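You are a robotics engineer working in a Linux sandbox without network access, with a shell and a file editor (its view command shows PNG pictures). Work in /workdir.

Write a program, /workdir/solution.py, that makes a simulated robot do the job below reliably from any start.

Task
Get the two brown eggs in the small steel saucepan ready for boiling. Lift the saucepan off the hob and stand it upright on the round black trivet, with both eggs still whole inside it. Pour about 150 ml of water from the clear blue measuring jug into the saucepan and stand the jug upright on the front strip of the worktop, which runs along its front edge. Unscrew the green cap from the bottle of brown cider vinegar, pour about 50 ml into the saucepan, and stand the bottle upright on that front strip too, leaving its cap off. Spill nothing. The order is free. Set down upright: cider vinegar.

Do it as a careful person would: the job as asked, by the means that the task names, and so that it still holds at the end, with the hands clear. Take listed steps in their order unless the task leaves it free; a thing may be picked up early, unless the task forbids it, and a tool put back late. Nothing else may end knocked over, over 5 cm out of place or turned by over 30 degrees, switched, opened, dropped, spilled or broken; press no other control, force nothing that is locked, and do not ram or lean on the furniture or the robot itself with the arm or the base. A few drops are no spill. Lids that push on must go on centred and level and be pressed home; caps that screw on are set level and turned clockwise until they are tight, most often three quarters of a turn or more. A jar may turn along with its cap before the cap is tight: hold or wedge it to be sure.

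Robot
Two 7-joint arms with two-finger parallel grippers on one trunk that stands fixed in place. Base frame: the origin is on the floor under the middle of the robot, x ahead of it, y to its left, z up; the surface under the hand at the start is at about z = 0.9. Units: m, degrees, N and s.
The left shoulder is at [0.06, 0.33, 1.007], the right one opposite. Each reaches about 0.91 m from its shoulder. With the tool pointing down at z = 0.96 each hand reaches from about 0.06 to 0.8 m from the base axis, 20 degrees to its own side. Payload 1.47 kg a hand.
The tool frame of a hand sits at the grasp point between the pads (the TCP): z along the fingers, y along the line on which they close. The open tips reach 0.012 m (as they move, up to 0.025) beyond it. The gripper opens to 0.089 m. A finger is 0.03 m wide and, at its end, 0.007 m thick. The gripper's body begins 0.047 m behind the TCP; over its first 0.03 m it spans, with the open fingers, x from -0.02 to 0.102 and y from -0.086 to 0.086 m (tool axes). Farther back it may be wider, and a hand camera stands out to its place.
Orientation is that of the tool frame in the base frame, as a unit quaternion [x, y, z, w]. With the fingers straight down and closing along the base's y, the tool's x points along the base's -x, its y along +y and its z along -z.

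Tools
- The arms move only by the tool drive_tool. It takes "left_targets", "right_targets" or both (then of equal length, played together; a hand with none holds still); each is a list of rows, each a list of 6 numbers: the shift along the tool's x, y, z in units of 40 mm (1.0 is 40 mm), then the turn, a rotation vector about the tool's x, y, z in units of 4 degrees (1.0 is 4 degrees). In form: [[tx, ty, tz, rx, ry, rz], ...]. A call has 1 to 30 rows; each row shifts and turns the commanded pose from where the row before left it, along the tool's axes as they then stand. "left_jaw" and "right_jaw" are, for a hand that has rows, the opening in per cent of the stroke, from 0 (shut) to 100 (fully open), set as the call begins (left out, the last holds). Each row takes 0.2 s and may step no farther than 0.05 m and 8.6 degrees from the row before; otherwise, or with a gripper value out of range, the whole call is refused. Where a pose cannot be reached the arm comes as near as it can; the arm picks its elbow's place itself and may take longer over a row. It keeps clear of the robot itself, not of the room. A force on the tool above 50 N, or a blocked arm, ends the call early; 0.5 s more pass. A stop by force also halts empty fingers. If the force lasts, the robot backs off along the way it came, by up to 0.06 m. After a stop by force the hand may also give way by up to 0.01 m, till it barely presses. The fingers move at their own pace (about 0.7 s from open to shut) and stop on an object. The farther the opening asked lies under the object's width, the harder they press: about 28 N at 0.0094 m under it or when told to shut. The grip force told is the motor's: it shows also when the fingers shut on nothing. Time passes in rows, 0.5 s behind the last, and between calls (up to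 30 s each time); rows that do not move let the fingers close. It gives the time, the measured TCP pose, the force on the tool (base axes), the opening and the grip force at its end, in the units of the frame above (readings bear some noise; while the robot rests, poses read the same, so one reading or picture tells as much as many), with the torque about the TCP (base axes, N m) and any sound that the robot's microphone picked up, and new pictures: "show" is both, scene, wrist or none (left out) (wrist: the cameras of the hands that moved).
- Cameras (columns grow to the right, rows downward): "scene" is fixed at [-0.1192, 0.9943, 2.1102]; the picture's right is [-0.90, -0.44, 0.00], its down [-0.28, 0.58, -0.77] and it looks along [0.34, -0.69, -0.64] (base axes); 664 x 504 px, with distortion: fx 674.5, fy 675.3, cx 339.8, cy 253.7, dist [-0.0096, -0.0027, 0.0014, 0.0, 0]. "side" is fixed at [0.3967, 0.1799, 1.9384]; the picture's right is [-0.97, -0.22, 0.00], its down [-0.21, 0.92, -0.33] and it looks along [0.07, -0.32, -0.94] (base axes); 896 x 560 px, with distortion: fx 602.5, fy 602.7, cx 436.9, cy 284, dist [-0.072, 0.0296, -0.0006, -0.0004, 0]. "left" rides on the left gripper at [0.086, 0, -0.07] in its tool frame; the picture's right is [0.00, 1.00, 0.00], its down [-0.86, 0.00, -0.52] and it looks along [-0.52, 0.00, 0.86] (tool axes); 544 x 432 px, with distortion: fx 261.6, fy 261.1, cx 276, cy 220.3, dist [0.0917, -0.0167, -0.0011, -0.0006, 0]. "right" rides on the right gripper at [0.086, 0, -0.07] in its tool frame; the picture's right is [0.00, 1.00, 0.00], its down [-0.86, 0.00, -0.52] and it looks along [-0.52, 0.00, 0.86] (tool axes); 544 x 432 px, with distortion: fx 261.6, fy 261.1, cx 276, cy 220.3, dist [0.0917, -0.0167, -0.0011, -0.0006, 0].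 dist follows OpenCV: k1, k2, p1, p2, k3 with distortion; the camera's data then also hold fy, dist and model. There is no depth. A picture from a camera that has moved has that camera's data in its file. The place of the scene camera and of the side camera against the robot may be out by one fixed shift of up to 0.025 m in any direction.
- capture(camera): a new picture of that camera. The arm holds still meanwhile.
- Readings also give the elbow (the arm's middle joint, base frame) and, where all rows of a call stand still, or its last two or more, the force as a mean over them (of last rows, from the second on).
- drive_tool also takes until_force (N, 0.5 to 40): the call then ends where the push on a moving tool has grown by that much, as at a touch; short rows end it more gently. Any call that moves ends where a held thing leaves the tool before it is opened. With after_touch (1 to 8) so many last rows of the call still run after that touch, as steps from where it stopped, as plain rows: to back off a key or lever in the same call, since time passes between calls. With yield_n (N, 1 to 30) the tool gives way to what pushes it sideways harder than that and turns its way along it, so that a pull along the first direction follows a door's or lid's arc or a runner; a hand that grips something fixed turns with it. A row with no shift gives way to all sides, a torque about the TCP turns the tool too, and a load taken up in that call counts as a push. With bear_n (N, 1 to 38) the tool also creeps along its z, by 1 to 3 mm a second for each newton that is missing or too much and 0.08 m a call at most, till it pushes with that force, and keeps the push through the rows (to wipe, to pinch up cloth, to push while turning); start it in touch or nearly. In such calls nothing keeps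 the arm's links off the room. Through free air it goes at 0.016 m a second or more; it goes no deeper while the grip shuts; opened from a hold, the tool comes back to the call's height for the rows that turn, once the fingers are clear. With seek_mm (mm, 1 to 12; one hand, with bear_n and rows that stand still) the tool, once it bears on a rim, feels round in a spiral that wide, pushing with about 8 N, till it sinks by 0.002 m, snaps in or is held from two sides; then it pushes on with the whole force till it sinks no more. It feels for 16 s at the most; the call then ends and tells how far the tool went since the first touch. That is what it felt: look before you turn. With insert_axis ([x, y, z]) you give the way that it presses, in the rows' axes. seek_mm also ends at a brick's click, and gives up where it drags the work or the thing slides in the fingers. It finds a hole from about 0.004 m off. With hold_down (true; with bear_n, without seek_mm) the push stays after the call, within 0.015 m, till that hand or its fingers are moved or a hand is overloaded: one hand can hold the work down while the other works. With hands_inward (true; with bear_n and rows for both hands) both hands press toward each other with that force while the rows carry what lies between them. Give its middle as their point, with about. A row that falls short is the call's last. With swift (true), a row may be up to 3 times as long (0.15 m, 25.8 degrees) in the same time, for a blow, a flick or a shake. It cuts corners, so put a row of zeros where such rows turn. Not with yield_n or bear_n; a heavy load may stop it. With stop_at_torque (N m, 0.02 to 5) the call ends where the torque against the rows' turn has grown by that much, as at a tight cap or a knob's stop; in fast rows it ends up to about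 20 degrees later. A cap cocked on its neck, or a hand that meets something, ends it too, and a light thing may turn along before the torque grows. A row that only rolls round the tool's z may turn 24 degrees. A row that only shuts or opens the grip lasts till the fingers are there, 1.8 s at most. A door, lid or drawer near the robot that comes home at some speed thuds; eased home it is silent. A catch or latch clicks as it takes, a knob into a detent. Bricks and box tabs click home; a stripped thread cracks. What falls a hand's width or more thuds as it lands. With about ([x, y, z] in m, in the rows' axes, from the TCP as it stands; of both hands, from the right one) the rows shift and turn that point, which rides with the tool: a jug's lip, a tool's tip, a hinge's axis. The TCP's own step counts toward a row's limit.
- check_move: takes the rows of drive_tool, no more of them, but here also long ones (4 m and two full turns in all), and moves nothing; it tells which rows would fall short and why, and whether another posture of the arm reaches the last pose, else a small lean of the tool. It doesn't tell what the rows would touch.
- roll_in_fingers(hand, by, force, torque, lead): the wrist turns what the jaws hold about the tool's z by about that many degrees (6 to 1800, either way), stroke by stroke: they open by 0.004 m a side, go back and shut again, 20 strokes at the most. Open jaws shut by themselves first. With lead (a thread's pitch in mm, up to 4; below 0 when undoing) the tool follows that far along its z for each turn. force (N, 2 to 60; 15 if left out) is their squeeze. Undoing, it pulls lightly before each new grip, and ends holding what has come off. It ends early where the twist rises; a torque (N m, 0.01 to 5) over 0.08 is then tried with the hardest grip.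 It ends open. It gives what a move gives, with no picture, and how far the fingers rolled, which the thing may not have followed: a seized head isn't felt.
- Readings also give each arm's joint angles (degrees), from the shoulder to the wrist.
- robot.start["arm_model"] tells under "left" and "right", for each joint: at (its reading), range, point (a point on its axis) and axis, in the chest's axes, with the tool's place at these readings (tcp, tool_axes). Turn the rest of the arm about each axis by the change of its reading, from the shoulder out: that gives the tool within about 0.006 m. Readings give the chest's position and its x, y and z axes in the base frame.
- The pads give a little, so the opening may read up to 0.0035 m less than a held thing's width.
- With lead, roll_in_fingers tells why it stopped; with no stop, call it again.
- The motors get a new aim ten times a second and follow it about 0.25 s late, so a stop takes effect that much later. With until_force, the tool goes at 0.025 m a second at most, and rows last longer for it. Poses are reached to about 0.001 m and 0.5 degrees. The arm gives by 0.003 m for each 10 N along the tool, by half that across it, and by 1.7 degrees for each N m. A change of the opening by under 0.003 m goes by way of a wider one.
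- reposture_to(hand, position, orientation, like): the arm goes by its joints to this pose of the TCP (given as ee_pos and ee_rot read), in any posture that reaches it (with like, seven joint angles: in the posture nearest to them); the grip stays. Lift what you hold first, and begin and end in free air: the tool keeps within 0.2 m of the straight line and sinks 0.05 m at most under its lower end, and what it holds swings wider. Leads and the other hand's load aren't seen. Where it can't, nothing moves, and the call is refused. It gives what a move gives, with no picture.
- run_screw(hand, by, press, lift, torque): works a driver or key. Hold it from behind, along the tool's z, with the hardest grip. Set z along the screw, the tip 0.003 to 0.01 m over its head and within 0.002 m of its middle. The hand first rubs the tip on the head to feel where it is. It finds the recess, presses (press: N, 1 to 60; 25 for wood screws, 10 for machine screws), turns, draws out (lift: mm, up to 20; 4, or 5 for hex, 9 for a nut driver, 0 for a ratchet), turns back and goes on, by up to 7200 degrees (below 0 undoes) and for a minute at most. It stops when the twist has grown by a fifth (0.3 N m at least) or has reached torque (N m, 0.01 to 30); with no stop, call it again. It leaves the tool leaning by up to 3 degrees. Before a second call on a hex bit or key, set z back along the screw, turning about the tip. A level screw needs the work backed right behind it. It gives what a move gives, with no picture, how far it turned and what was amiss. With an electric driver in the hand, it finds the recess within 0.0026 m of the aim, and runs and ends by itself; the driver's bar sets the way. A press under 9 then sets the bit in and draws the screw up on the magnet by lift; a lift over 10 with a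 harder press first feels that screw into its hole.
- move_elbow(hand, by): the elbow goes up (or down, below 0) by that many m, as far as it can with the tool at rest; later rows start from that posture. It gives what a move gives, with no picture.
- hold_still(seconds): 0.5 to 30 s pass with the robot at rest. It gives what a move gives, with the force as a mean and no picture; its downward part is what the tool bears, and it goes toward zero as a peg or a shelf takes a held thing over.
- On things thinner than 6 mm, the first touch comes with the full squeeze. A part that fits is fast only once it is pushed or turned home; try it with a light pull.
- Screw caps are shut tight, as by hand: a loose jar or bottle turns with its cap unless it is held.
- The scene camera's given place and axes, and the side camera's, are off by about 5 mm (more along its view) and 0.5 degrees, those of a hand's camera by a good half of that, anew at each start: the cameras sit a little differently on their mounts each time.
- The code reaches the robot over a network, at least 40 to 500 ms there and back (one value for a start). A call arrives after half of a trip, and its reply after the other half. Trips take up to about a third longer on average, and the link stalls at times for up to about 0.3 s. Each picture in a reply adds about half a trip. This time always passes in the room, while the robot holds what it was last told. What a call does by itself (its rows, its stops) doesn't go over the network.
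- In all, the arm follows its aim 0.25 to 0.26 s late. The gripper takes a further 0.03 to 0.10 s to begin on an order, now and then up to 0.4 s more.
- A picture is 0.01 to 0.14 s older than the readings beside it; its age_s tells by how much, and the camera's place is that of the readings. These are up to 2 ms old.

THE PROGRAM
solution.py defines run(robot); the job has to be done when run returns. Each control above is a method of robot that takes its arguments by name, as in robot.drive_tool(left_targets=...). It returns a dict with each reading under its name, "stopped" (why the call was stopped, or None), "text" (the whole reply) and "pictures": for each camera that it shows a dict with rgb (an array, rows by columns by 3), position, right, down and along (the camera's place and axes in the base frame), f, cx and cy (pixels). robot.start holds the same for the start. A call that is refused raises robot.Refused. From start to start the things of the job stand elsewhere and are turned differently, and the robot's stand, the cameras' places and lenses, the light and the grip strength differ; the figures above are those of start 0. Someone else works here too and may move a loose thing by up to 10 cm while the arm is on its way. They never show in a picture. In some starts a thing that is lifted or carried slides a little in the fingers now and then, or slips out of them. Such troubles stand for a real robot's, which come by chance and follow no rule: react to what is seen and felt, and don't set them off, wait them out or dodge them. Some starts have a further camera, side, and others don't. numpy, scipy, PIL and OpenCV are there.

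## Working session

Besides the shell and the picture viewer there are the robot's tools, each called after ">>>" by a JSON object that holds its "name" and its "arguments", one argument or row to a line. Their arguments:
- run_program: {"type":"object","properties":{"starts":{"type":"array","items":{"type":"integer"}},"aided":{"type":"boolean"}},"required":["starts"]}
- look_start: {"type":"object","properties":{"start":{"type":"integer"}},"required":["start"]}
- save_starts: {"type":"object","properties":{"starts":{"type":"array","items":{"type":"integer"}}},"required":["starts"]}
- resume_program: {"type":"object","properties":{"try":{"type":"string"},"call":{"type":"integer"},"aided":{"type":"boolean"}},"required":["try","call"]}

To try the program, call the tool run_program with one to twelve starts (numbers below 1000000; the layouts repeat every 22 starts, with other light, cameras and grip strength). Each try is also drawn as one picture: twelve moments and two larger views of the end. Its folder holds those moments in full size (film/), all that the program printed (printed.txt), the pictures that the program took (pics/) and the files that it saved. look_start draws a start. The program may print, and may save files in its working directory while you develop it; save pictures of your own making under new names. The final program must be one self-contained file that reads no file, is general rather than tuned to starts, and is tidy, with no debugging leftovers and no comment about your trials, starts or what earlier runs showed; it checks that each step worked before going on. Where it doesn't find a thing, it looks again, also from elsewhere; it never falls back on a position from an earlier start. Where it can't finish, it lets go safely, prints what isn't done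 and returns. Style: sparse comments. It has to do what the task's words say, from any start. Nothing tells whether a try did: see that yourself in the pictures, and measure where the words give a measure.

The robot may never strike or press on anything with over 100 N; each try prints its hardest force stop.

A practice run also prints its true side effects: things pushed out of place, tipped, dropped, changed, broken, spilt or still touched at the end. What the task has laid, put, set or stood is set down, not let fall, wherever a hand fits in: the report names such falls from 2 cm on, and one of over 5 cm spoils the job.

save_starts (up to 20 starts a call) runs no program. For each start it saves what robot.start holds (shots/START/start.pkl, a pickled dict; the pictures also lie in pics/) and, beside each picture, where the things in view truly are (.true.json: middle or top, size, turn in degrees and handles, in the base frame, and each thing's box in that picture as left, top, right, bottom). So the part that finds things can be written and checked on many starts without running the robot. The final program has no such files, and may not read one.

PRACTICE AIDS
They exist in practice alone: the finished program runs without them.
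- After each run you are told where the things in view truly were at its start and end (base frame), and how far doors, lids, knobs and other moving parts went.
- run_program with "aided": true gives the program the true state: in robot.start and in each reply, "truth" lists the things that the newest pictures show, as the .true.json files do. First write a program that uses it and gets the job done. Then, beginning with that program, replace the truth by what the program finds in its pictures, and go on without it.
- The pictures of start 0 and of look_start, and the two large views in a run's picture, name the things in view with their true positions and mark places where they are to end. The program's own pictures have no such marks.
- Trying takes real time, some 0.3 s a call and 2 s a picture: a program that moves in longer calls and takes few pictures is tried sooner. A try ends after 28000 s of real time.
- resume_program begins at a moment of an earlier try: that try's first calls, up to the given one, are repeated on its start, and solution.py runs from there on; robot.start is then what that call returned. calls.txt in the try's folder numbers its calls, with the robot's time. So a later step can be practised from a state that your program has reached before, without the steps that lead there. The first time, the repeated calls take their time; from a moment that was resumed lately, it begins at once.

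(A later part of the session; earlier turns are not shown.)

```bash
cd /workdir && cat src/job.py
```

```text
# ---------------------------------------------------------------- holds and paths

OUTLINES = {
    "pan": np.vstack([ring(PAN_RADIUS, 0, 24), pan_handle(np.linspace(0.09, PAN_LENGTH, 8)) - 0.008 * UP]),
    "jug": np.vstack([lathe(((0, JUG_FOOT), (JUG_HEIGHT, JUG_RADIUS)), 9),
                      [[-JUG_SPOUT, 0, JUG_HEIGHT], [-0.064, 0, 0.125], [0.1, 0, 0.025], [0.075, 0, 0.02]]]),
    "bottle": lathe(BOTTLE_PROFILE, 14),
    "cap": ring(CAP_RADIUS, 0)}

# A hold on a thing whose frame is turned by yaw: the tool's pose in that frame, the opening to come
# with (per cent), the width once shut, and the way out as shifts in that frame.
Grip = namedtuple("Grip", "name yaw tool jaw width exit")

# A vessel pours along its -x. The lip stands back from the pan's middle, first upright and then tipped.
# Up to dry_tilt nothing flows; beyond it no more than flow ml for each degree.
Vessel = namedtuple("Vessel", "liquid amount lip back dry_tilt last_tilt flow weighings")
VESSELS = {"jug": Vessel("water", 150, (-JUG_SPOUT, 0, JUG_HEIGHT), (0.11, 0.035), 54, 82, 12, 1),
           "bottle": Vessel("vinegar", 50, (-0.012, 0, BOTTLE_HEIGHT), (0.13, 0.025), 73, 92, 22, 2)}
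NEWTON_PER_ML = 0.00981
LEAST_WEIGHT = 1.2
AWKWARD = 5.5


def pan_grip():
    """The handle's tail bears on the gripper's body, which keeps the pan level."""
    return Grip("pan", 0, shift(*pan_handle(0.11)) @ pointing(180, 47.5), 50, 0.026, [0.045 * UP, 0.1 * UP])


def jug_top_grip(side):
    """From above, with one finger inside the wall and one outside the handle."""
    tool = shift(0.078, 0, 0.108) @ turn("y", 4.7) @ pointing(90 * side, 90)
    return Grip("jug", 0, tool, 80, 0.05, [-0.07 * tool[:3, 2], -0.13 * tool[:3, 2] - (0.03, 0, 0)])


def jug_side_grip(side):
    """From the side, with one finger through the handle."""
    back = -0.07 * way(90 * side)
    return Grip("jug", 0, shift(0.095, 0, 0.08) @ pointing(90 * side, 10), 36, 0.01, [back, back + 0.14 * UP])


def bottle_grip(heading, side):
    back = -0.09 * way(90 * side)
    return Grip("bottle", heading - 90 * side, shift(z=0.09) @ pointing(90 * side, 10), 100, 0.064,
                [back, back + 0.15 * UP])


def cap_grip(heading):
    return Grip("cap", heading, shift(z=CAP_HEIGHT + 0.005) @ pointing(0, 90), 55, 0.031, [0.03 * UP, 0.07 * UP])


def way_out(grip, foot):
    """The tool's poses from its hold on a thing that stands at foot to the pose from which it looks."""
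    return [foot @ shift(*step) @ grip.tool for step in [0 * UP, *grip.exit]]


def low_path(room, name, start, end, keys=7):
    """Poses that take an upright thing from over start to over end, as low as is safe."""
    line = np.array([between(start, end, part) for part in np.linspace(0, 1, 4 * keys - 3)])
    lift = room.lift_needed(carried(line, OUTLINES[name]), (name,), 0.022)
    return [raised(line[i], lift[max(i - 3, 0):i + 4].max()) for i in range(0, len(line), 4)]


def tipped(room, grip, heading, tilt):
    """The pose of a held vessel that is tipped toward the pan along the heading."""
    vessel = VESSELS[grip.name]
    lip = room.things["pan"][:3, 3] - way(heading) * np.interp(tilt, (10, 45), vessel.back)
    pose = standing(lip, 0, heading + 180) @ turn("y", -tilt) @ shift(*np.negative(vessel.lip))
    hand = carried(pose @ grip.tool, HAND_SPHERES[:, :3]) - (HAND_SPHERES[:, 3:] + 0.008) * UP
    points = np.vstack([carried(pose, OUTLINES[grip.name]), hand])
    return raised(pose, room.lift_needed(points, (grip.name,), 0.018))


def crowding(room, name, foot, skip=()):
    """A cost for standing a thing close to others; infinite where it would touch them."""
    gap = room.gap_to_things(carried(foot, OUTLINES[name]) * (1, 1, 0), (name, *skip)).min()
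    return 4 * np.exp(-gap / 0.04) if gap > 0.02 else np.inf


def height_cost(path):
    return 15 * (max(pose[2, 3] for pose in path) - WORKTOP)


def distance(a, b):
    return float(np.hypot(*(a[:2, 3] - b[:2, 3])))


def best_first(*rankings):
    return sorted((plan for plans in rankings for plan in plans), key=lambda plan: plan.cost)


# ---------------------------------------------------------------- the job

Step = namedtuple("Step", "goal done do")


class Job:
    def __init__(self, robot):
        self.body, self.room = Body(robot), Room()
        self.planner = Planner(self.body, self.room)
        self.eyes = Eyes(self.body, self.room)
        self.holds, self.lifted = {}, set()
        self.capped = True
        self.full, self.poured = {}, set()

    def place_of(self, grip):
        return self.room.things[grip.name] @ turn("z", grip.yaw)

    def in_hand(self, hand):
        return self.body.pose(hand) @ np.linalg.inv(self.holds[hand].tool)

    # ---- looking

    def enter_any(self, hand, routes):
        options = [Option(route, 0.2 * rank) for rank, route in enumerate(routes)]
        return self.body.enter(self.planner.rank(hand, options)).option.route

    def survey(self):
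        """Finds everything afresh, from more places while something is missing."""
        pictures = []
        for x, y, z in ((0.41, 0.22, 1.29), (0.33, 0.4, 1.3), (0.45, 0.14, 1.33)):
            for hand in HANDS:
                places = [shift(x, (y + aside) * SIDE[hand], z) for aside in (0, 0.04, 0.08)]
                route = self.enter_any(hand, [[at @ pointing(0, 59), shift(0.06) @ at @ pointing(0, 35)] for at in places])
                pictures.append(self.eyes.take(hand))
                self.body.follow(hand, route[1:])
                pictures.append(self.eyes.take(hand))
            missing = self.eyes.find_all(pictures, self.capped)
            if not missing:
                break
        else:
            raise Trouble("could not find " + ", ".join(missing))
        for hand in HANDS:
            self.stand_by(hand)

    def stand_by(self, hand):
        """Puts a hand aside, high up, where its camera sees the trivet."""
        y = self.room.things["trivet"][1, 3]
        self.enter_any(hand, [[shift(x, y + aside * SIDE[hand], 1.27) @ turn("x", -22 * SIDE[hand]) @ pointing(0, 59)]
                              for aside in (0.38, 0.33, 0.45) for x in (0.38, 0.44)])
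        self.body.call("move_elbow", hand=hand, by=0.2)

    def has_moved(self, hand, name):
        """Looks at a thing again with that hand's camera."""
        before = self.room.things[name]
        if not self.eyes.find(name, [self.eyes.take(hand)], self.capped):
            raise Trouble(f"lost sight of the {name}")
        off, twist = apart(before, self.room.things[name])
        return off > 0.015 or twist > 10

    def watch(self, hand, name):
        """As has_moved, but from afar: a small change is put down to the camera."""
        before = self.room.things[name]
        if self.has_moved(hand, name):
            return True
        self.room.things[name] = before
        return False

    # ---- taking and setting down

    def take(self, name, make_plans):
        """Looks at a thing twice on the way to it, plans anew if it has moved, and closes the hand on it."""
        for _ in range(4):
            plan = self.body.enter(make_plans())
            hand, grip = plan.hand, plan.option.grip
            if self.has_moved(hand, name):
                continue
            _, near, far = way_out(grip, self.place_of(grip))
            self.body.go(hand, near, jaw=grip.jaw)
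            if not self.has_moved(hand, name):
                self.close_on(hand, grip, self.place_of(grip))
                if abs(self.body.jaw(hand, 0) - grip.width) > 0.005:
                    raise Trouble(f"missed the {name}")
                return plan
            self.body.go(hand, far)
        raise Trouble(f"the {name} does not stay in place")

    def close_on(self, hand, grip, foot):
        grasp, near, _ = way_out(grip, foot)
        self.body.go_exactly(hand, near)
        self.holds[hand] = grip
        self.body.go(hand, grasp, step=0.01, until_force=6)

    def lift(self, hand):
        self.lifted.add(hand)
        self.body.go(hand, raised(self.body.pose(hand), 0.02), step=0.006)
        if not self.bears_load(hand):
            raise Trouble(f"the {self.holds[hand].name} did not come up")

    def bears_load(self, hand):
        grip = self.holds[hand]
        weight = self.body.weigh(hand, 1)
        return abs(self.body.width(hand) - grip.width) < 0.008 and (grip.name == "cap" or weight > LEAST_WEIGHT)

    def carry(self, hand, end):
        grip = self.holds[hand]
        path = low_path(self.room, grip.name, self.in_hand(hand), end)
        self.body.go(hand, *[pose @ grip.tool for pose in path], step=0.025, swing=6, gentle=True)

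    def lower(self, hand, height):
        """Lowers what the hand holds till it stands; tells how far above that height this was."""
        clearance = self.in_hand(hand)[2, 3] - height
        if clearance > 0.035:
            self.body.go(hand, raised(self.body.pose(hand), 0.025 - clearance), step=0.02, gentle=True)
        depth = self.in_hand(hand)[2, 3] - height + 0.025
        self.body.follow(hand, [raised(self.body.pose(hand), -depth)], step=0.003, until_force=3.5)
        return self.in_hand(hand)[2, 3] - height

    def set_down(self, hand, foot):
        grip = self.holds[hand]
        above = self.lower(hand, foot[2, 3])
        if not -0.012 < above < 0.02:
            raise Trouble(f"the {grip.name} did not come to stand where it should")
        rest = self.in_hand(hand)
        self.room.things[grip.name] = standing(rest[:2, 3], foot[2, 3], yaw_of(rest) * (grip.name in HANDLED))
        self.release(hand)

    def release(self, hand):
        foot, grip = self.in_hand(hand), self.holds.pop(hand)
        self.lifted.discard(hand)
        self.body.jaw(hand, grip.jaw)
        _, near, far = way_out(grip, foot)
        self.body.go(hand, near, step=0.015)
        self.body.go(hand, far)

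    def strip_places(self, name, yaw, toward):
        """Free places on the front strip, each with a cost that favours this yaw and this y."""
        places = []
        for depth, aside, spin in product((0, -0.035, 0.035), np.arange(-0.32, 0.33, 0.04), range(-120, 121, 40)):
            foot = standing((self.room.edge + STRIP_MIDDLE + depth, toward + aside), WORKTOP, yaw + spin)
            places.append((crowding(self.room, name, foot) + 15 * abs(depth) + 4 * abs(aside) + abs(spin) / 200, foot))
        return sorted((place for place in places if np.isfinite(place[0])), key=lambda place: place[0])[:120]

    def stand_on_strip(self, hand, toward=None, places=None):
        grip, here = self.holds[hand], self.in_hand(hand)
        options = []
        for cost, foot in places or self.strip_places(grip.name, yaw_of(here), here[1, 3] if toward is None else toward):
            for spin in [0] if grip.name in HANDLED or not places else range(0, 360, 30):
                end = foot @ turn("z", spin)
                path = low_path(self.room, grip.name, here, end)
                route = [pose @ grip.tool for pose in path] + way_out(grip, end)
                options.append(Option(route, cost + height_cost(path), grip, end))
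        plans = self.planner.rank(hand, options, (grip.name,), lead_in=False)
        if not plans:
            raise Trouble(f"no free place for the {grip.name}")
        self.carry(hand, plans[0].option.aim)
        self.set_down(hand, plans[0].option.aim)
        self.has_moved(hand, grip.name)
        self.stand_by(hand)

    def grips_for(self, name, hand):
        if name == "jug":
            return [grip(side) for grip in (jug_top_grip, jug_side_grip) for side in (1, -1)]
        outward = bearing(self.room.things[name][:3, 3] - self.body.arms[hand].shoulder)
        return [bottle_grip(outward + by, side) for by in range(-75, 76, 15) for side in (1, -1)]

    def plans_to_take(self, name, hand):
        options = [Option(way_out(grip, self.place_of(grip))[::-1], 0, grip) for grip in self.grips_for(name, hand)]
        return self.planner.rank(hand, options, (name,))

    def move_to_strip(self, name, places=None):
        plan = self.take(name, lambda: best_first(*(self.plans_to_take(name, hand) for hand in HANDS)))
        self.lift(plan.hand)
        self.stand_on_strip(plan.hand, places=places)

    def make_handy(self, name, make_plans):
        """Where a thing stands awkwardly for these plans, stands it beside the trivet first."""
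        def cost_from(foot):
            self.room.things[name] = foot
            return min((plan.cost for plan in make_plans()), default=np.inf)

        here, trivet = self.room.things[name], self.room.things["trivet"]
        as_it_is = cost_from(here)
        if as_it_is < AWKWARD:
            return
        side = np.sign(here[1, 3] - trivet[1, 3])
        feet = [standing((self.room.edge + STRIP_MIDDLE, trivet[1, 3] + side * aside), WORKTOP, yaw)
                for aside, yaw in (product([0.25], range(0, 360, 30)) if name in HANDLED else product((0.15, 0.2, -0.2), [0]))]
        places = [(cost_from(foot) + crowding(self.room, name, foot), foot) for foot in feet]
        places = [place for place in places if place[0] < as_it_is - 1.5]
        self.room.things[name] = here
        if places:
            self.move_to_strip(name, places)

    # ---- the cap

    def cap_on_bottle(self):
        return raised(self.room.things["bottle"], CAP_TOP - CAP_HEIGHT)

    def plans_to_unscrew(self, hand):
        """The hand looks down at the cap from two sides before it closes on it."""
        options = []
        for heading, spin in product(range(0, 360, 30), (100, -100)):
            first, second = (way_out(cap_grip(0), self.cap_on_bottle() @ turn("z", heading + by)) for by in (spin, 0))
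            options.append(Option([first[2], second[2], second[0]], 0, cap_grip(heading)))
        return self.planner.rank(hand, options, ("bottle",))

    def plans_to_steady(self):
        return best_first(*(self.plans_to_take("bottle", hand) for hand in HANDS if self.plans_to_unscrew(OTHER[hand])))

    def uncap(self):
        self.make_handy("bottle", self.plans_to_steady)
        holder = self.take("bottle", self.plans_to_steady).hand
        opener = OTHER[holder]
        self.room.things["bottle"] = standing(self.in_hand(holder)[:2, 3], WORKTOP)

        route, _, grip, _ = self.body.enter(self.plans_to_unscrew(opener)).option
        pictures = [self.eyes.take(opener)]
        self.body.go(opener, route[1], jaw=grip.jaw)
        pictures.append(self.eyes.take(opener))
        if not self.eyes.centre_on_cap(pictures):
            raise Trouble("could not see the cap")
        self.close_on(opener, grip, self.cap_on_bottle() @ turn("z", grip.yaw))
        self.unscrew(opener)
        self.body.go(opener, raised(self.body.pose(opener), 0.035), step=0.007, until_force=6)
        if not self.bears_load(opener):
            raise Trouble("the cap did not come off")
        self.capped = False
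        self.lifted.add(opener)
        self.release(holder)
        self.stand_by(holder)
        self.stand_on_strip(opener, self.room.things["bottle"][1, 3] + 0.16 * SIDE[opener])

    def unscrew(self, hand):
        for force in (40, 50, 60):
            reply = self.body.call("roll_in_fingers", hand=hand, by=-900, force=force, torque=2.5, lead=-3)
            if "come off" in reply["text"]:
                return
        raise Trouble("the cap does not unscrew")

    # ---- the saucepan

    def on_trivet(self, yaw):
        return standing(self.room.things["trivet"][:2, 3], TRIVET_TOP, yaw)

    def routes_to_trivet(self, start):
        grip, options = pan_grip(), []
        for spin in range(-90, 91, 15):
            foot = self.on_trivet(180 + spin)
            cost = crowding(self.room, "pan", foot, ("trivet",)) + abs(spin) / 45
            if np.isfinite(cost):
                path = low_path(self.room, "pan", start, foot)
                options.append(Option([pose @ grip.tool for pose in path] + way_out(grip, foot), cost, grip, 180 + spin))
        return options

    def plans_for_pan(self):
        foot = self.room.things["pan"]
        options = [option._replace(route=way_out(pan_grip(), foot)[::-1] + option.route)
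                   for option in self.routes_to_trivet(foot)]
        return best_first(*(self.planner.rank(hand, options, ("pan",)) for hand in HANDS))

    def move_pan(self):
        plan = self.take("pan", self.plans_for_pan)
        hand, yaw = plan.hand, plan.option.aim
        self.lift(hand)
        self.watch(OTHER[hand], "trivet")
        for _ in range(4):
            self.carry(hand, self.on_trivet(yaw))
            if not self.watch(OTHER[hand], "trivet"):
                break
            plans = self.planner.rank(hand, self.routes_to_trivet(self.in_hand(hand)), ("pan",), lead_in=False)
            yaw = plans[0].option.aim if plans else yaw
        self.set_down(hand, self.on_trivet(yaw))
        self.has_moved(hand, "pan")
        self.stand_by(hand)

    def pan_is_placed(self):
        return distance(self.room.things["pan"], self.room.things["trivet"]) < 0.025

    # ---- pouring

    def pour_route(self, grip, start, heading):
        tilts = np.linspace(0, VESSELS[grip.name].last_tilt, 6)
        poses = [tipped(self.room, grip, heading, tilt) for tilt in tilts]
        path = low_path(self.room, grip.name, start, poses[0])
        cost = height_cost(path + poses[:1]) + 2 * distance(start, poses[0])
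        return Option([pose @ grip.tool for pose in path + poses], cost, grip, heading)

    def plans_to_pour(self, name):
        rankings = []
        for hand in HANDS:
            options = []
            for grip, heading in product(self.grips_for(name, hand), range(0, 360, 15 if name == "jug" else 20)):
                foot = self.place_of(grip)
                if name == "jug" or abs(wrap(heading + 180 - grip.yaw)) < 70:
                    option = self.pour_route(grip, foot, heading)
                    options.append(option._replace(route=way_out(grip, foot)[::-1] + option.route))
            rankings.append(self.planner.rank(hand, options, (name,)))
        return best_first(*rankings)

    def pour(self, name):
        self.make_handy(name, lambda: self.plans_to_pour(name))
        plan = self.take(name, lambda: self.plans_to_pour(name))
        hand, grip, heading = plan.hand, plan.option.grip, plan.option.aim
        home = self.room.things[name][1, 3]
        self.lift(hand)
        if name not in self.full:
            self.full[name] = self.weight(hand, 30, VESSELS[name].weighings + 1)
        self.watch(OTHER[hand], "pan")
        self.carry(hand, tipped(self.room, grip, heading, 0))
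        if self.watch(OTHER[hand], "pan"):
            raise Trouble("the pan has moved")
        self.dose(hand, heading)
        self.stand_on_strip(hand, home)

    def dose(self, hand, heading):
        """Tips the vessel in steps, and weighs it after each, till enough has gone into the pan."""
        name = self.holds[hand].name
        vessel = VESSELS[name]
        try:
            self.tip(hand, heading, vessel.dry_tilt, 3)
            while (missing := self.still_to_pour(hand)) > 4:
                if self.tilt(hand) > vessel.last_tilt:
                    raise Trouble(f"not enough {vessel.liquid} comes out")
                self.tip(hand, heading, self.tilt(hand) + np.clip(0.8 * missing / vessel.flow, 0.2, 8), 0.8)
                self.body.call("hold_still", seconds=3)
            self.poured.add(name)
        finally:
            if self.bears_load(hand):
                self.tip(hand, heading, 0, 4)

    def tilt(self, hand):
        return np.degrees(np.arccos(min(self.in_hand(hand)[2, 2], 1)))

    def tip(self, hand, heading, tilt, swing):
        grip, now = self.holds[hand], self.tilt(hand)
        tilts = np.linspace(now, tilt, int(abs(tilt - now) / 5) + 2)[1:]
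        route = [tipped(self.room, grip, heading, tilt) @ grip.tool for tilt in tilts]
        self.body.go(hand, *route, step=0.02, swing=swing, gentle=True)

    def weight(self, hand, seconds, times=1):
        weights = [self.body.weigh(hand, seconds) for _ in range(times)]
        if min(weights) < LEAST_WEIGHT or np.ptp(weights) > 0.2:
            raise Trouble(f"the {self.holds[hand].name} does not hang freely in the hand")
        return np.mean(weights)

    def still_to_pour(self, hand):
        """In ml. The less is missing, the longer the weighing."""
        name = self.holds[hand].name
        vessel = VESSELS[name]
        for seconds, times, enough in ((4, 1, vessel.amount - 12), (15, 1, 20), (30, vessel.weighings, 0)):
            missing = vessel.amount - (self.full[name] - self.weight(hand, seconds, times)) / NEWTON_PER_ML
            if missing > vessel.amount + 40:
                raise Trouble(f"the {name} does not hang freely in the hand")
            if missing > enough:
                break
        return missing

    def is_on_strip(self, name):
        return abs(self.room.things[name][0, 3] - self.room.edge - STRIP_MIDDLE) < 0.06

    # ---- all steps

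    def steps(self):
        return [
            Step("unscrew the cap", lambda: not self.capped, self.uncap),
            Step("stand the saucepan on the trivet", self.pan_is_placed, self.move_pan),
            Step("pour the water", lambda: "jug" in self.poured, lambda: self.pour("jug")),
            Step("stand the jug on the strip", lambda: self.is_on_strip("jug"), lambda: self.move_to_strip("jug")),
            Step("pour the vinegar", lambda: "bottle" in self.poured, lambda: self.pour("bottle")),
            Step("stand the bottle on the strip", lambda: self.is_on_strip("bottle"),
                 lambda: self.move_to_strip("bottle"))]

    def free_hands(self):
        """Stands up whatever is still carried, lets go and backs away."""
        for hand in sorted(self.holds, key=lambda hand: hand in self.lifted):
            try:
                if hand in self.lifted and self.bears_load(hand):
                    if self.holds[hand].name != "pan":
                        self.stand_on_strip(hand)
                        continue
                    self.lower(hand, WORKTOP)
            except Trouble as trouble:
                print(trouble)
                if hand in self.lifted:
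                    self.lower(hand, WORKTOP)
            if hand in self.holds:
                self.release(hand)

    def work(self):
        """Does the first open step, over and over; after trouble, and at the end, it looks at everything again."""
        fresh = False
        for _ in range(8):
            try:
                self.free_hands()
                self.survey()
                fresh = True
                for step in self.steps():
                    if not step.done():
                        fresh = False
                        step.do()
                        if not step.done():
                            raise Trouble(f"failed to {step.goal}")
                if fresh:
                    return []
            except (Trouble, self.body.robot.Refused) as trouble:
                print("Trying again:", trouble)
        try:
            self.free_hands()
        except (Trouble, self.body.robot.Refused) as trouble:
            print(trouble)
        return [step.goal for step in self.steps() if self.room.edge is None or not step.done()]


def run(robot):
    undone = Job(robot).work()
    print("Not done: " + "; ".join(undone) if undone else "The eggs are ready for boiling.")
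```

```bash
cd /workdir && for f in src/aided.py src/dev.py build.sh fake.py tplan.py tdbg.py par.sh tab.py vis.py mont.py lg.py pourlog.py; do echo "=== $f"; cat $f; done
```

```text
=== src/aided.py


TRUE_NAMES = {"pan": "small saucepan", "trivet": "trivet", "jug": "measuring jug", "bottle": "cider vinegar bottle", "cap": "lid"}
_rng = np.random.default_rng(1)


def true_pose(truth, name):
    t = {t["name"]: t for t in truth}.get(TRUE_NAMES[name])
    if t is None:
        return None
    back, half = {"pan": (0.078, 0.046), "trivet": (0, 0.009), "jug": (0.0145, 0.072), "bottle": (0, 0.116), "cap": (0, 0.009)}[name]
    at = np.array(t["centre"]) - back * way(t["yaw"])
    return standing(at, at[2] - half, t["yaw"] * (name in HANDLED))


class Eyes:
    def __init__(self, body, room):
        self.body, self.room = body, room

    def take(self, hand):
        reply = self.body.robot.capture(camera=hand)
        return reply["truth"]

    def find(self, name, pictures, capped):
        poses = [p for p in (true_pose(t, name) for t in pictures) if p is not None]
        if not poses:
            return False
        self.room.things[name] = shift(*_rng.normal(0, 0.002, 2)) @ poses[-1]
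        return True

    def centre_on_cap(self, pictures):
        pose = true_pose(pictures[-1], "cap")
        self.room.things["bottle"] = standing(pose[:2, 3] + _rng.normal(0, 0.001, 2), WORKTOP)
        return True

    def find_all(self, pictures, capped):
        for truth in pictures:
            for t in truth:
                if t["name"] == "front worktop strip":
                    self.room.edge = t["top"][0] - 0.13
        missing = [n for n in ("trivet", "pan", "jug", "bottle") if not self.find(n, pictures, capped)]
        return [m for m in missing if m not in self.room.things] + ["edge"] * (self.room.edge is None)
=== src/dev.py


import json as _json, sys as _sys, time as _time, traceback as _traceback


class Logged:
    def __init__(self, robot):
        self._robot, self.start, self.Refused = robot, robot.start, robot.Refused
        self._file, self._n, self._t0 = open("log.jsonl", "w"), 0, _time.time()
        self._write("start", {}, robot.start)

    def _write(self, name, args, reply):
        stack = [f.name for f in _traceback.extract_stack()[:-2] if f.name not in ("<module>", "run", "call", "work", "<lambda>", "<listcomp>", "control", "_run")][-5:]
        args = {k: (len(v) if k.endswith("targets") else v) for k, v in args.items()}
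        keep = {k: v for k, v in reply.items() if k not in ("pictures", "text", "arm_model", "truth", "chest axes", "chest position")}
        truth = {t["name"]: [t.get("centre", t.get("top")), t.get("yaw"), t.get("tilt")] for t in reply.get("truth", []) if "knob" not in t["name"]}
        self._file.write(_json.dumps(dict(n=self._n, real=round(_time.time() - self._t0), call=name, args=args, stack=stack, reply=keep, truth=truth, text=reply.get("text", "") if name not in ("capture", "hold_still", "start") else ""), default=lambda o: np.asarray(o).tolist()) + "\n")
        self._file.flush()

    def note(self, **what):
        self._file.write(_json.dumps(dict(n=self._n, note=what), default=lambda o: np.asarray(o).round(4).tolist()) + "\n")

    def __getattr__(self, name):
        def control(**args):
            try:
                reply = getattr(self._robot, name)(**args)
            except self.Refused as e:
                self.note(refused=name, why=str(e), args=args)
                raise
            self._n += 1
            self._write(name, args, reply)
            return reply
        return control


_run = run


def run(robot):
    _run(Logged(robot))
=== build.sh
#!/bin/sh
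cd /workdir
case $1 in
aided) cat src/core.py src/aided.py src/job.py src/dev.py > ${2:-solution.py};;
dev) cat src/core.py src/vision.py src/job.py src/dev.py > ${2:-solution.py};;
final) cat src/core.py src/vision.py src/job.py > ${2:-solution.py};;
esac
=== fake.py
"""kinematic stand-in robot with crude object handling, for testing the planner offline"""
import pickle, numpy as np
from kin import *
from tab import truth
class Fake:
    class Refused(Exception): pass
    def __init__(s,n,S,verbose=False,jitter=0,seed=0):
        s.S=S; s.start=pickle.load(open(f'shots/{n}/start.pkl','rb')); s.t=0; s.v=verbose
        T={**(truth(n+22) if n+22<40 else {}),**truth(n)}; s.strip=T['front worktop strip']
        s.obj={k:S.true_pose(list(T.values()),k) for k in S.TRUE_NAMES}
        rng=np.random.default_rng(seed)
        if jitter:
            for _ in range(100):
                k=rng.choice(['jug','bottle','trivet','pan']); a=rng.uniform(0,360); P=S.shift(*(S.way(a)*rng.uniform(.05,jitter)))@s.obj[k]
                room=S.Room(); room.things={m:p for m,p in s.obj.items() if m not in(k,'cap')}
                rad={'jug':.105,'bottle':.035,'trivet':.09,'pan':.08}[k]
                if room.gap_to_things(P[:3,3][None]*[1,1,0])[0]>rad+.01 and (k=='pan' or -0.08<P[0,3]-s.strip['top'][0]<0.1): break
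            s.obj[k]=P; s.moved=(k,round(a))
            if k=='bottle': s.obj['cap']=S.raised(P,.218)
        s.K={h:Kin(s.start['arm_model'][h]) for h in('left','right')}; s.q={h:np.array(s.start[h+'_joint angles']) for h in s.K}
        s.c={h:s.K[h].fk(s.q[h])[:2] for h in s.K}; s.w={h:.089 for h in s.K}; s.held={}; s.mass={'pan':6.1,'jug':4.1,'bottle':7.33,'cap':.03}; s.log=[]; s.capped=True
    def T(s,h):
        p,R=s.K[h].fk(s.q[h])[:2]; M=np.eye(4); M[:3,:3]=R; M[:3,3]=p; return M
    def reply(s,stopped=None):
        r=dict(s.start); r['time']=s.t; r['stopped']=stopped; r['text']=''
        for h in s.K:
            p,R,P,A=s.K[h].fk(s.q[h]); r[h+'_ee_pos']=p; r[h+'_ee_rot']=Rot.from_matrix(R).as_quat(); r[h+'_joint angles']=[float(v) for v in s.q[h].round(1)]
            r[h+'_mean force']=[0,0,-s.mass[s.held[h][0]] if h in s.held else 0]; r[h+'_grip_width']=s.w[h]
        r['truth']=[s.strip]
        for k,P in s.obj.items():
            back, half = {"pan": (0.078, 0.046), "trivet": (0, 0.009), "jug": (0.0145, 0.072), "bottle": (0, 0.116), "cap": (0, 0.009)}[k]
            r['truth'].append(dict(name=s.S.TRUE_NAMES[k],centre=(P@[back,0,half,1])[:3],yaw=s.S.yaw_of(P)))
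        return r
    def drive_tool(s,**k):
        for h in s.K:
            j=k.get(h+'_jaw')
            if j==0:
                p=s.T(h)[:3,3]; d={n:np.linalg.norm((s.obj[n]@np.r_[g,1])[:3]-p) for n,g in dict(pan=[.11,0,.065],jug=[.078,0,.108] if s.T(h)[2,2]<-.7 else [.095,0,.08],bottle=[0,0,.09]).items()}; n=min(d,key=d.get)
                s.w[h]=dict(pan=.026,jug=.05 if s.T(h)[2,2]<-.7 else .01,bottle=.064)[n] if d[n]<.015 else 0
                if s.w[h]: s.held[h]=(n,np.linalg.inv(s.T(h))@s.obj[n])
            elif j is not None: s.w[h]=.089*j/100; s.held.pop(h,None)
            worst=0
            for row in k.get(h+'_targets',[]):
                assert np.linalg.norm(row[:3])<=1.25 and np.linalg.norm(row[3:])<=2.15,row
                p,R=s.c[h]; s.c[h]=(p+R@np.array(row[:3])*0.04,R@Rot.from_rotvec(np.radians(row[3:])*4).as_matrix())
                s.q[h],e=s.K[h].ik(*s.c[h],s.q[h]); worst=max(worst,e); s.t+=0.2
                if h in s.held:
                    n,G=s.held[h]; P=s.obj[n]=s.T(h)@G; tilt=np.degrees(np.arccos(min(P[2,2],1)))
                    if n=='bottle' and s.capped: s.obj['cap']=s.S.raised(P,.218)
                    if n=='jug': s.mass[n]=min(s.mass[n],4.1-(tilt-61)*.108)
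                    if n=='bottle': s.mass[n]=min(s.mass[n],7.33-(tilt-79.7)*.19)
                    if k.get('until_force') and P[2,3]<(.918 if n=='pan' else .9) and s.c[h][0][2]<p[2]: return s.reply('force')
            if worst>0.002: s.log.append(f'BAD {h} {worst:.3f} {s.q[h].round()}')
        s.t+=0.8; return s.reply()
    def reposture_to(s,hand,position,orientation,like):
        s.c[hand]=(np.array(position),Rot.from_quat(orientation).as_matrix()); q0=s.q[hand]
        a=s.T(hand)[:3,3]; b=np.array(position); pts=np.array([s.K[hand].fk(q0+(np.array(like)-q0)*u)[0] for u in np.linspace(0,1,20)])
        u=np.clip((pts-a)@(b-a)/max((b-a)@(b-a),1e-9),0,1); off=np.linalg.norm(pts-a-u[:,None]*(b-a),axis=1).max(); sink=min(a[2],b[2])-pts[:,2].min()
        if off>.2 or sink>.05: s.log.append(f'wide {hand} {off:.2f} {sink:.2f}')
        s.q[hand],e=s.K[hand].ik(*s.c[hand],like); s.t+=3; return s.reply()
    def move_elbow(s,hand,by):
        K=s.K[hand]; q=s.q[hand]; z0=K.fk(q)[2][3,2]
        for _ in range(80):
            x,Q,P,A=K.fk(q); n=np.linalg.svd(np.vstack([np.cross(A,x-P).T,A.T]))[2][-1]*2
            c=[K.ik(*s.c[hand],q+d*n)[0] for d in (1,-1)]; z=[K.fk(v)[2][3,2]*np.sign(by) for v in c]
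            if max(z)<=P[3,2]*np.sign(by)+1e-5 or abs(P[3,2]-z0)>abs(by): break
            q=c[int(np.argmax(z))]
        s.q[hand]=q; s.t+=2; return s.reply()
    def hold_still(s,seconds): s.t+=seconds+0.9; return s.reply()
    def capture(s,camera): s.t+=0.4; return s.reply()
    def roll_in_fingers(s,hand,**k):
        s.w[hand]=.031; s.held[hand]=('cap',np.linalg.inv(s.T(hand))@s.obj['cap']); s.capped=False; s.t+=22; r=s.reply(); r['text']='come off'; return r
=== tplan.py
import sys,os,time,importlib.util,numpy as np
os.environ['OMP_NUM_THREADS']='1'
np.set_printoptions(precision=2,suppress=True,linewidth=200)
os.system(f'cat src/core.py src/aided.py src/job.py > tmp/s{os.getpid()}.py')
sp=importlib.util.spec_from_file_location('S',f'tmp/s{os.getpid()}.py'); S=importlib.util.module_from_spec(sp); sp.loader.exec_module(S); os.remove(f'tmp/s{os.getpid()}.py')
from fake import Fake
S.print=lambda *a:notes.append('!'+str(a[-1])) if '!'+str(a[-1]) not in notes else 0
V=int(os.environ.get('V',0)); J=float(os.environ.get('J',0))
enter=S.Body.enter
def ent(self,plans):
    p=enter(self,plans); g=p.option.grip
    if g is not None:
        d=f'{g.name}{g.jaw if g.name=="jug" else ""} h{S.wrap(S.bearing(p.option.route[0][:3,2]+p.option.route[0][:3,0])):.0f} >{p.option.aim}'
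        notes.append(f'{p.hand[0]}:{d} c{p.cost:.1f}'+(f' {self.joints(p.hand).round()}' if V else ''))
    elif V>1 or p.cost>3: notes.append(f'({p.hand[0]} {p.cost:.1f} {self.joints(p.hand).round() if V else ""})')
    return p
S.Body.enter=ent
sb=S.Job.stand_by
def stb(self,h):
    sb(self,h)
    if V>1 or abs(self.body.joints(h)[2])>30: notes.append(f'[home {h[0]} {self.body.joints(h).round()}]')
S.Job.stand_by=stb
for a in sys.argv[1:]:
    n=int(a); notes=[]; t=time.time(); f=Fake(n%22,S,jitter=J,seed=n); job=S.Job(f); un=job.work()
    print(n,getattr(f,'moved',''),'UNDONE %s'%un if un else 'ok',f'sim {f.t:.0f} cpu {time.time()-t:.0f}',('\n   ' if V else ' | ').join(notes),f.log,flush=True)
=== tdbg.py
import sys; n=int(sys.argv[1]); name=sys.argv[2]; sys.argv=sys.argv[:1]
exec(open('tplan.py').read())
notes=[]; f=Fake(n%22,S,jitter=J,seed=n); job=S.Job(f); job.survey(); job.uncap(); job.move_pan()
print({k:(p[:3,3].round(3),round(S.yaw_of(p))) for k,p in job.room.things.items()})
P=job.planner; from itertools import product
def detail(hand,opt,q):
    arm=job.body.arms[hand]; q=q[None]; out=[]
    for i in range(len(opt.route)-1):
        for u in (.25,.5,.75,1): q,left=arm.solve(S.between(opt.route[i],opt.route[i+1],u)[None],q,5)
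        sp=arm.spheres(q); g=[job.room.gap_to_furniture(sp),job.room.gap_to_things(sp,(name,)),S.gap_to_robot(sp,arm.shoulder)+.01,(np.linalg.norm(sp[:,:,None]-job.body.spheres(S.OTHER[hand]),axis=-1)-S.ARM_RADII).min(-1)]
        g=[(x-S.ARM_RADII)[0] for x in g]
        print('  ',i+1,opt.route[i+1][:3,3],q[0].round(),'left %.3f'%left[0],[(int(x.argmin()),float(x.min().round(3))) for x in g],'elb %.2f'%sp[0,2,2],P.strain(hand,q,(name,)).round(1))
for hand in S.HANDS:
    for grip in job.grips_for(name,hand):
        foot=job.place_of(grip); pl=P.rank(hand,[S.Option(S.way_out(grip,foot)[::-1])],(name,))
        if not pl: continue
        opts=[]
        for hd in range(0,360,15):
            o=job.pour_route(grip,foot,hd); opts.append(o._replace(route=S.way_out(grip,foot)[::-1]+o.route))
        r=P.rank(hand,opts,(name,))
        print(hand,grip.jaw,round(grip.yaw),round(S.bearing((foot@grip.tool)[:3,2]+(foot@grip.tool)[:3,0])),'take %.1f'%pl[0].cost,sorted({(round(float(p.cost),1),p.option.aim) for p in r})[:3])
r=job.plans_to_pour(name)
if r: print(r[0].cost,r[0].option.cost); detail(r[0].hand,r[0].option,r[0].posture)
=== par.sh
#!/bin/sh
# par.sh script args... : split args over two processes
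export OMP_NUM_THREADS=1 OPENBLAS_NUM_THREADS=1
s=$1; shift; a=""; b=""; i=0
for x in "$@"; do if [ $((i%2)) = 0 ]; then a="$a $x"; else b="$b $x"; fi; i=$((i+1)); done
python3 $s $a > tmp/a.txt 2>&1 &
python3 $s $b > tmp/b.txt 2>&1; wait; cat tmp/a.txt tmp/b.txt
=== tab.py
import json,glob,pickle,sys,os
def truth(s):
    T={}
    for f in glob.glob(f'shots/{s}/pics/*.true.json'):
        for t in json.load(open(f))['things']: T[t['name']]=t
    return T
if __name__=='__main__':
  for s in sorted(int(x) for x in os.listdir('shots')):
    T=truth(s); d=pickle.load(open(f'shots/{s}/start.pkl','rb'))
    print(s, list(d['pictures']), d['left_ee_pos'], d['right_ee_pos'], d['chest position'])
    for n in ['small saucepan','trivet','measuring jug','cider vinegar bottle','lid','front worktop strip']:
        t=T.get(n)
        if t: print('   ',n[:12].ljust(12), t.get('centre',t.get('top')), t['size'], t['yaw'], t.get('foot_top_z'), t.get('handles'))
    print('    other', [n for n in T if n not in ['small saucepan','trivet','measuring jug','cider vinegar bottle','lid','front worktop strip'] and 'knob' not in n], [T[n]['centre'] for n in T if 'knob' in n][:1])
=== vis.py
import numpy as np, cv2, pickle, glob
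from lib0 import *
def proj(pic,P):
    P=np.asarray(P,float); d=P-pic['position']
    z=d@pic['along']; x=d@pic['right']/z; y=d@pic['down']/z
    k1,k2,p1,p2,k3=pic['dist']; r=x*x+y*y; g=1+r*(k1+r*(k2+r*k3))
    return np.stack([pic['cx']+pic['f']*(x*g+2*p1*x*y+p2*(r+2*x*x)),pic['cy']+pic['fy']*(y*g+p1*(r+2*y*y)+2*p2*x*y)],-1)
def ray(pic,uv):
    K=np.array([[pic['f'],0,pic['cx']],[0,pic['fy'],pic['cy']],[0,0,1]])
    n=cv2.undistortPointsIter(np.asarray(uv,float).reshape(-1,1,2),K,np.array(pic['dist'],float),None,None,(3,30,1e-9)).reshape(-1,2)
    return n[:,:1]*pic['right']+n[:,1:]*pic['down']+pic['along']
def onplane(pic,uv,p,n):
    d=ray(pic,uv); return pic['position']+d*(((np.asarray(p)-pic['position'])@n)/(d@n))[:,None]
def rect(pic,o,ex,ey,xr,yr,res):
    xs=np.arange(xr[0],xr[1],res); ys=np.arange(yr[1],yr[0],-res)
    P=np.asarray(o)+xs[None,:,None]*np.asarray(ex)+ys[:,None,None]*np.asarray(ey)
    uv=proj(pic,P).astype(np.float32)
    return cv2.remap(pic['rgb'][...,::-1].copy(),uv[...,0],uv[...,1],cv2.INTER_CUBIC)
def grid(im,xr,yr,res,step=0.01):
    im=im.copy(); ov=im.copy()
    for k in range(int(np.ceil(xr[0]/step)),int(xr[1]/step)+1):
        u=int(round((k*step-xr[0])/res)); cv2.line(ov,(u,0),(u,im.shape[0]),(0,255,255) if k%5==0 else (255,255,255),1)
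        if k%2==0: cv2.putText(im,str(k),(u+1,10),0,0.35,(0,0,255),1);cv2.putText(ov,str(k),(u+1,10),0,0.35,(0,0,255),1)
    for k in range(int(np.ceil(yr[0]/step)),int(yr[1]/step)+1):
        v=int(round((yr[1]-k*step)/res)); cv2.line(ov,(0,v),(im.shape[1],v),(0,255,255) if k%5==0 else (255,255,255),1)
        if k%2==0: cv2.putText(im,str(k),(0,v-1),0,0.35,(0,0,255),1);cv2.putText(ov,str(k),(0,v-1),0,0.35,(0,0,255),1)
    return cv2.addWeighted(im,0.72,ov,0.28,0)
def snaps(run): return [pickle.load(open(f,'rb')) for f in sorted(glob.glob(f'runs/{run}*/snap*.pkl'))]
def gr(pic,o,ex,ey,xr,yr,res): return grid(rect(pic,o,ex,ey,xr,yr,res),xr,yr,res)
=== mont.py
import cv2,sys,numpy as np
def mont(files,out,cols,scale=1.0,crop=None,labels=None):
    ims=[]
    for i,f in enumerate(files):
        im=cv2.imread(f) if isinstance(f,str) else f.copy()
        if crop: im=im[crop[1]:crop[3],crop[0]:crop[2]]
        im=cv2.resize(im,None,fx=scale,fy=scale,interpolation=cv2.INTER_AREA if scale<1 else cv2.INTER_CUBIC)
        if labels: cv2.putText(im,str(labels[i]),(3,14),0,0.5,(0,255,255),1)
        ims.append(im)
    h=max(i.shape[0] for i in ims); w=max(i.shape[1] for i in ims)
    rows=(len(ims)+cols-1)//cols
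    M=np.zeros((rows*h,cols*w,3),np.uint8)
    for k,im in enumerate(ims):
        M[k//cols*h:k//cols*h+im.shape[0],k%cols*w:k%cols*w+im.shape[1]]=im
    cv2.imwrite(out,M)
=== lg.py
import json,sys,glob,numpy as np
def load(run): return [json.loads(l) for l in open(glob.glob(f'runs/*{run}')[-1]+'/log.jsonl')]
SH={'small saucepan':'pan','trivet':'triv','measuring jug':'jug','cider vinegar bottle':'bot','lid':'cap'}
def line(e):
    if 'note' in e: return f"{e['n']} NOTE {str(e['note'])[:330]}"
    r=e['reply']; a=e['args']; h=a.get('hand') or a.get('camera') or ('left' if 'left_targets' in a else 'right' if 'right_targets' in a else None)
    s=f"{e['n']} t{r.get('time',0):.0f} r{e['real']} {e['call'][:5]} {'>'.join(e['stack'][-4:])} {h or ''}"
    if e['call']=='hold_still': s+=f" {a['seconds']}s Fz {r['left_mean force'][2]} {r['right_mean force'][2]}"
    elif h in('left','right') and h+'_ee_pos' in r and e['call']!='capture': s+=f" {np.round(r[h+'_ee_pos'],3)} q{[int(x) for x in r[h+'_joint angles']]} w{r[h+'_grip_width']:.3f} F{r[h+'_wrist_force']}"
    if r.get('stopped'): s+=' STOP '+r['stopped'][:110]
    return s
if __name__=='__main__':
    L=load(sys.argv[1]); a,b=(int(sys.argv[2]),int(sys.argv[3])) if len(sys.argv)>3 else (0,9999); pat=sys.argv[4] if len(sys.argv)>4 else ''
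    last={}
    for e in L:
        ch=''
        for k,v in e.get('truth',{}).items():
            if k in SH:
                if k in last and (np.abs(np.subtract(v[0],last[k][0])).max()>.002 or abs(v[1]-last[k][1])>2 or v[2]!=last[k][2]): ch+=f' {SH[k]}{v}'
                last[k]=v
        s=line(e)+ch
        if a<=e['n']<=b and pat in s: print(s)
=== pourlog.py
import sys,numpy as np
from lg import load
from scipy.spatial.transform import Rotation as R
for run in sys.argv[1:]:
    L=[e for e in load(run) if 'reply' in e]; print('==',run,end=''); acc=[]; 
    def flush():
        global acc
        if acc: s=sum(a for a,b in acc); print(f' {sum(a*b for a,b in acc)/s:.3f}({s})',end='')
        acc=[]
    for e in L:
        r=e['reply']; st=e['stack']
        if 'lift' in st and e['call']=='drive_tool':
            flush(); h='left' if 'left_targets' in e['args'] else 'right'; up=R.from_quat(r[h+'_ee_rot']).inv().apply([0,0,1])
            if 'pour' in st: print('\n  ',h,'w',r[h+'_grip_width'],end='')
        elif 'tip' in st and e['call']=='drive_tool':
            flush(); t=np.degrees(np.arccos(R.from_quat(r[h+'_ee_rot']).apply(up)[2])); print(f' | {t:.2f}:',end='')
        elif e['call']=='hold_still' and 'weigh' in st and 'bears_load' not in st: acc.append((e['args']['seconds'],-r[h+'_mean force'][2]))
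    flush(); print()
```

```bash
cd /workdir && ls runs/006_start101 runs/006_start101/pics | head -120; ls shots/0 shots/0/pics; cat shots/0/pics/000_right.true.json; cat shots/0/pics/000_right.json
```

```text
runs/006_start101:
calls.txt
film
film.png
log.jsonl
pics
printed.txt
solution.py

runs/006_start101/pics:
000_left.json
000_left.png
000_right.json
000_right.png
000_scene.json
000_scene.png
000_side.json
000_side.png
004_right.json
004_right.png
006_right.json
006_right.png
010_left.json
010_left.png
012_left.json
012_left.png
025_right.json
025_right.png
027_right.json
027_right.png
033_left.json
033_left.png
036_left.json
036_left.png
056_left.json
056_left.png
062_right.json
062_right.png
064_right.json
064_right.png
071_left.json
071_left.png
074_left.json
074_left.png
079_right.json
079_right.png
086_right.json
086_right.png
088_right.json
088_right.png
099_left.json
099_left.png
101_left.json
101_left.png
128_right.json
128_right.png
133_left.json
133_left.png
135_left.json
135_left.png
145_right.json
145_right.png
147_right.json
147_right.png
158_left.json
158_left.png
163_right.json
163_right.png
165_right.json
165_right.png
168_left.json
168_left.png
171_left.json
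171_left.png
178_left.json
178_left.png
180_left.json
180_left.png
187_right.json
187_right.png
189_right.json
189_right.png
224_left.json
224_left.png
227_right.json
227_right.png
229_right.json
229_right.png
232_left.json
232_left.png
234_left.json
234_left.png
shots/0:
pics
start.pkl

shots/0/pics:
000_left.json
000_left.png
000_left.true.json
000_right.json
000_right.png
000_right.true.json
000_scene.json
000_scene.png
000_scene.true.json
000_side.json
000_side.png
000_side.true.json
{"time_s": 0.0, "things": [{"name": "small saucepan", "centre": [0.739, -0.094, 0.996], "size": [0.306, 0.15, 0.092], "yaw": -175.0, "tilt": 0, "foot_top_z": [0.95, 1.042], "handles": [[0.653, -0.101, 1.024]], "box": [288, 306, 365, 407]}, {"name": "trivet", "centre": [0.405, -0.092, 0.909], "size": [0.18, 0.18, 0.018], "yaw": 65.0, "tilt": 0, "foot_top_z": [0.9, 0.918], "box": [279, 105, 398, 219]}, {"name": "measuring jug", "centre": [0.411, -0.405, 0.972], "size": [0.173, 0.12, 0.145], "yaw": -29.0, "tilt": 0, "foot_top_z": [0.9, 1.045], "handles": [[0.481, -0.445, 0.98]], "box": [19, 124, 176, 256]}, {"name": "front worktop strip", "top": [0.385, -0.05, 0.9], "size": [2.2, 0.22], "yaw": -90.0}, {"name": "cider vinegar bottle", "centre": [0.402, 0.121, 1.016], "size": [0.066, 0.066, 0.233], "yaw": -124.0, "tilt": 0, "foot_top_z": [0.9, 1.133], "box": [450, 140, 558, 232]}, {"name": "lid", "centre": [0.402, 0.121, 1.127], "size": [0.032, 0.032, 0.018], "yaw": -124.0, "tilt": 0, "foot_top_z": [1.118, 1.136]}, {"name": "back right burner knob", "centre": [0.569, -0.217, 0.916], "handles": [[0.569, -0.217, 0.926]], "moves": "turns", "axis": [0.0, 0.0, 1.0], "pivot": [0.569, -0.217, 0.905], "now": 0.0, "shut_open": [0.0, 150.0], "box": [251, 241, 270, 263]}, {"name": "front right burner knob",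 "centre": [0.569, -0.151, 0.916], "handles": [[0.569, -0.151, 0.926]], "moves": "turns", "axis": [0.0, 0.0, 1.0], "pivot": [0.569, -0.151, 0.905], "now": 0.0, "shut_open": [0.0, 150.0], "box": [285, 241, 304, 263]}, {"name": "middle burner knob", "centre": [0.569, -0.085, 0.916], "handles": [[0.569, -0.085, 0.926]], "moves": "turns", "axis": [0.0, 0.0, 1.0], "pivot": [0.569, -0.085, 0.905], "now": 0.0, "shut_open": [0.0, 150.0], "box": [319, 241, 338, 264]}, {"name": "front left burner knob", "centre": [0.569, -0.019, 0.916], "handles": [[0.569, -0.019, 0.926]], "moves": "turns", "axis": [0.0, 0.0, 1.0], "pivot": [0.569, -0.019, 0.905], "now": 0.0, "shut_open": [0.0, 150.0], "box": [354, 241, 373, 264]}]}{"position": [0.2587, -0.1849, 1.3138], "right": [0.0004, 1.0, -0.0012], "down": [0.855, 0.0003, 0.5187], "along": [0.5187, -0.0013, -0.855], "f": 261.6, "cx": 276.0, "cy": 220.3, "fy": 261.1, "dist": [0.0917, -0.0167, -0.0011, -0.0006, 0], "model": "radial", "age_s": 0.11}
```

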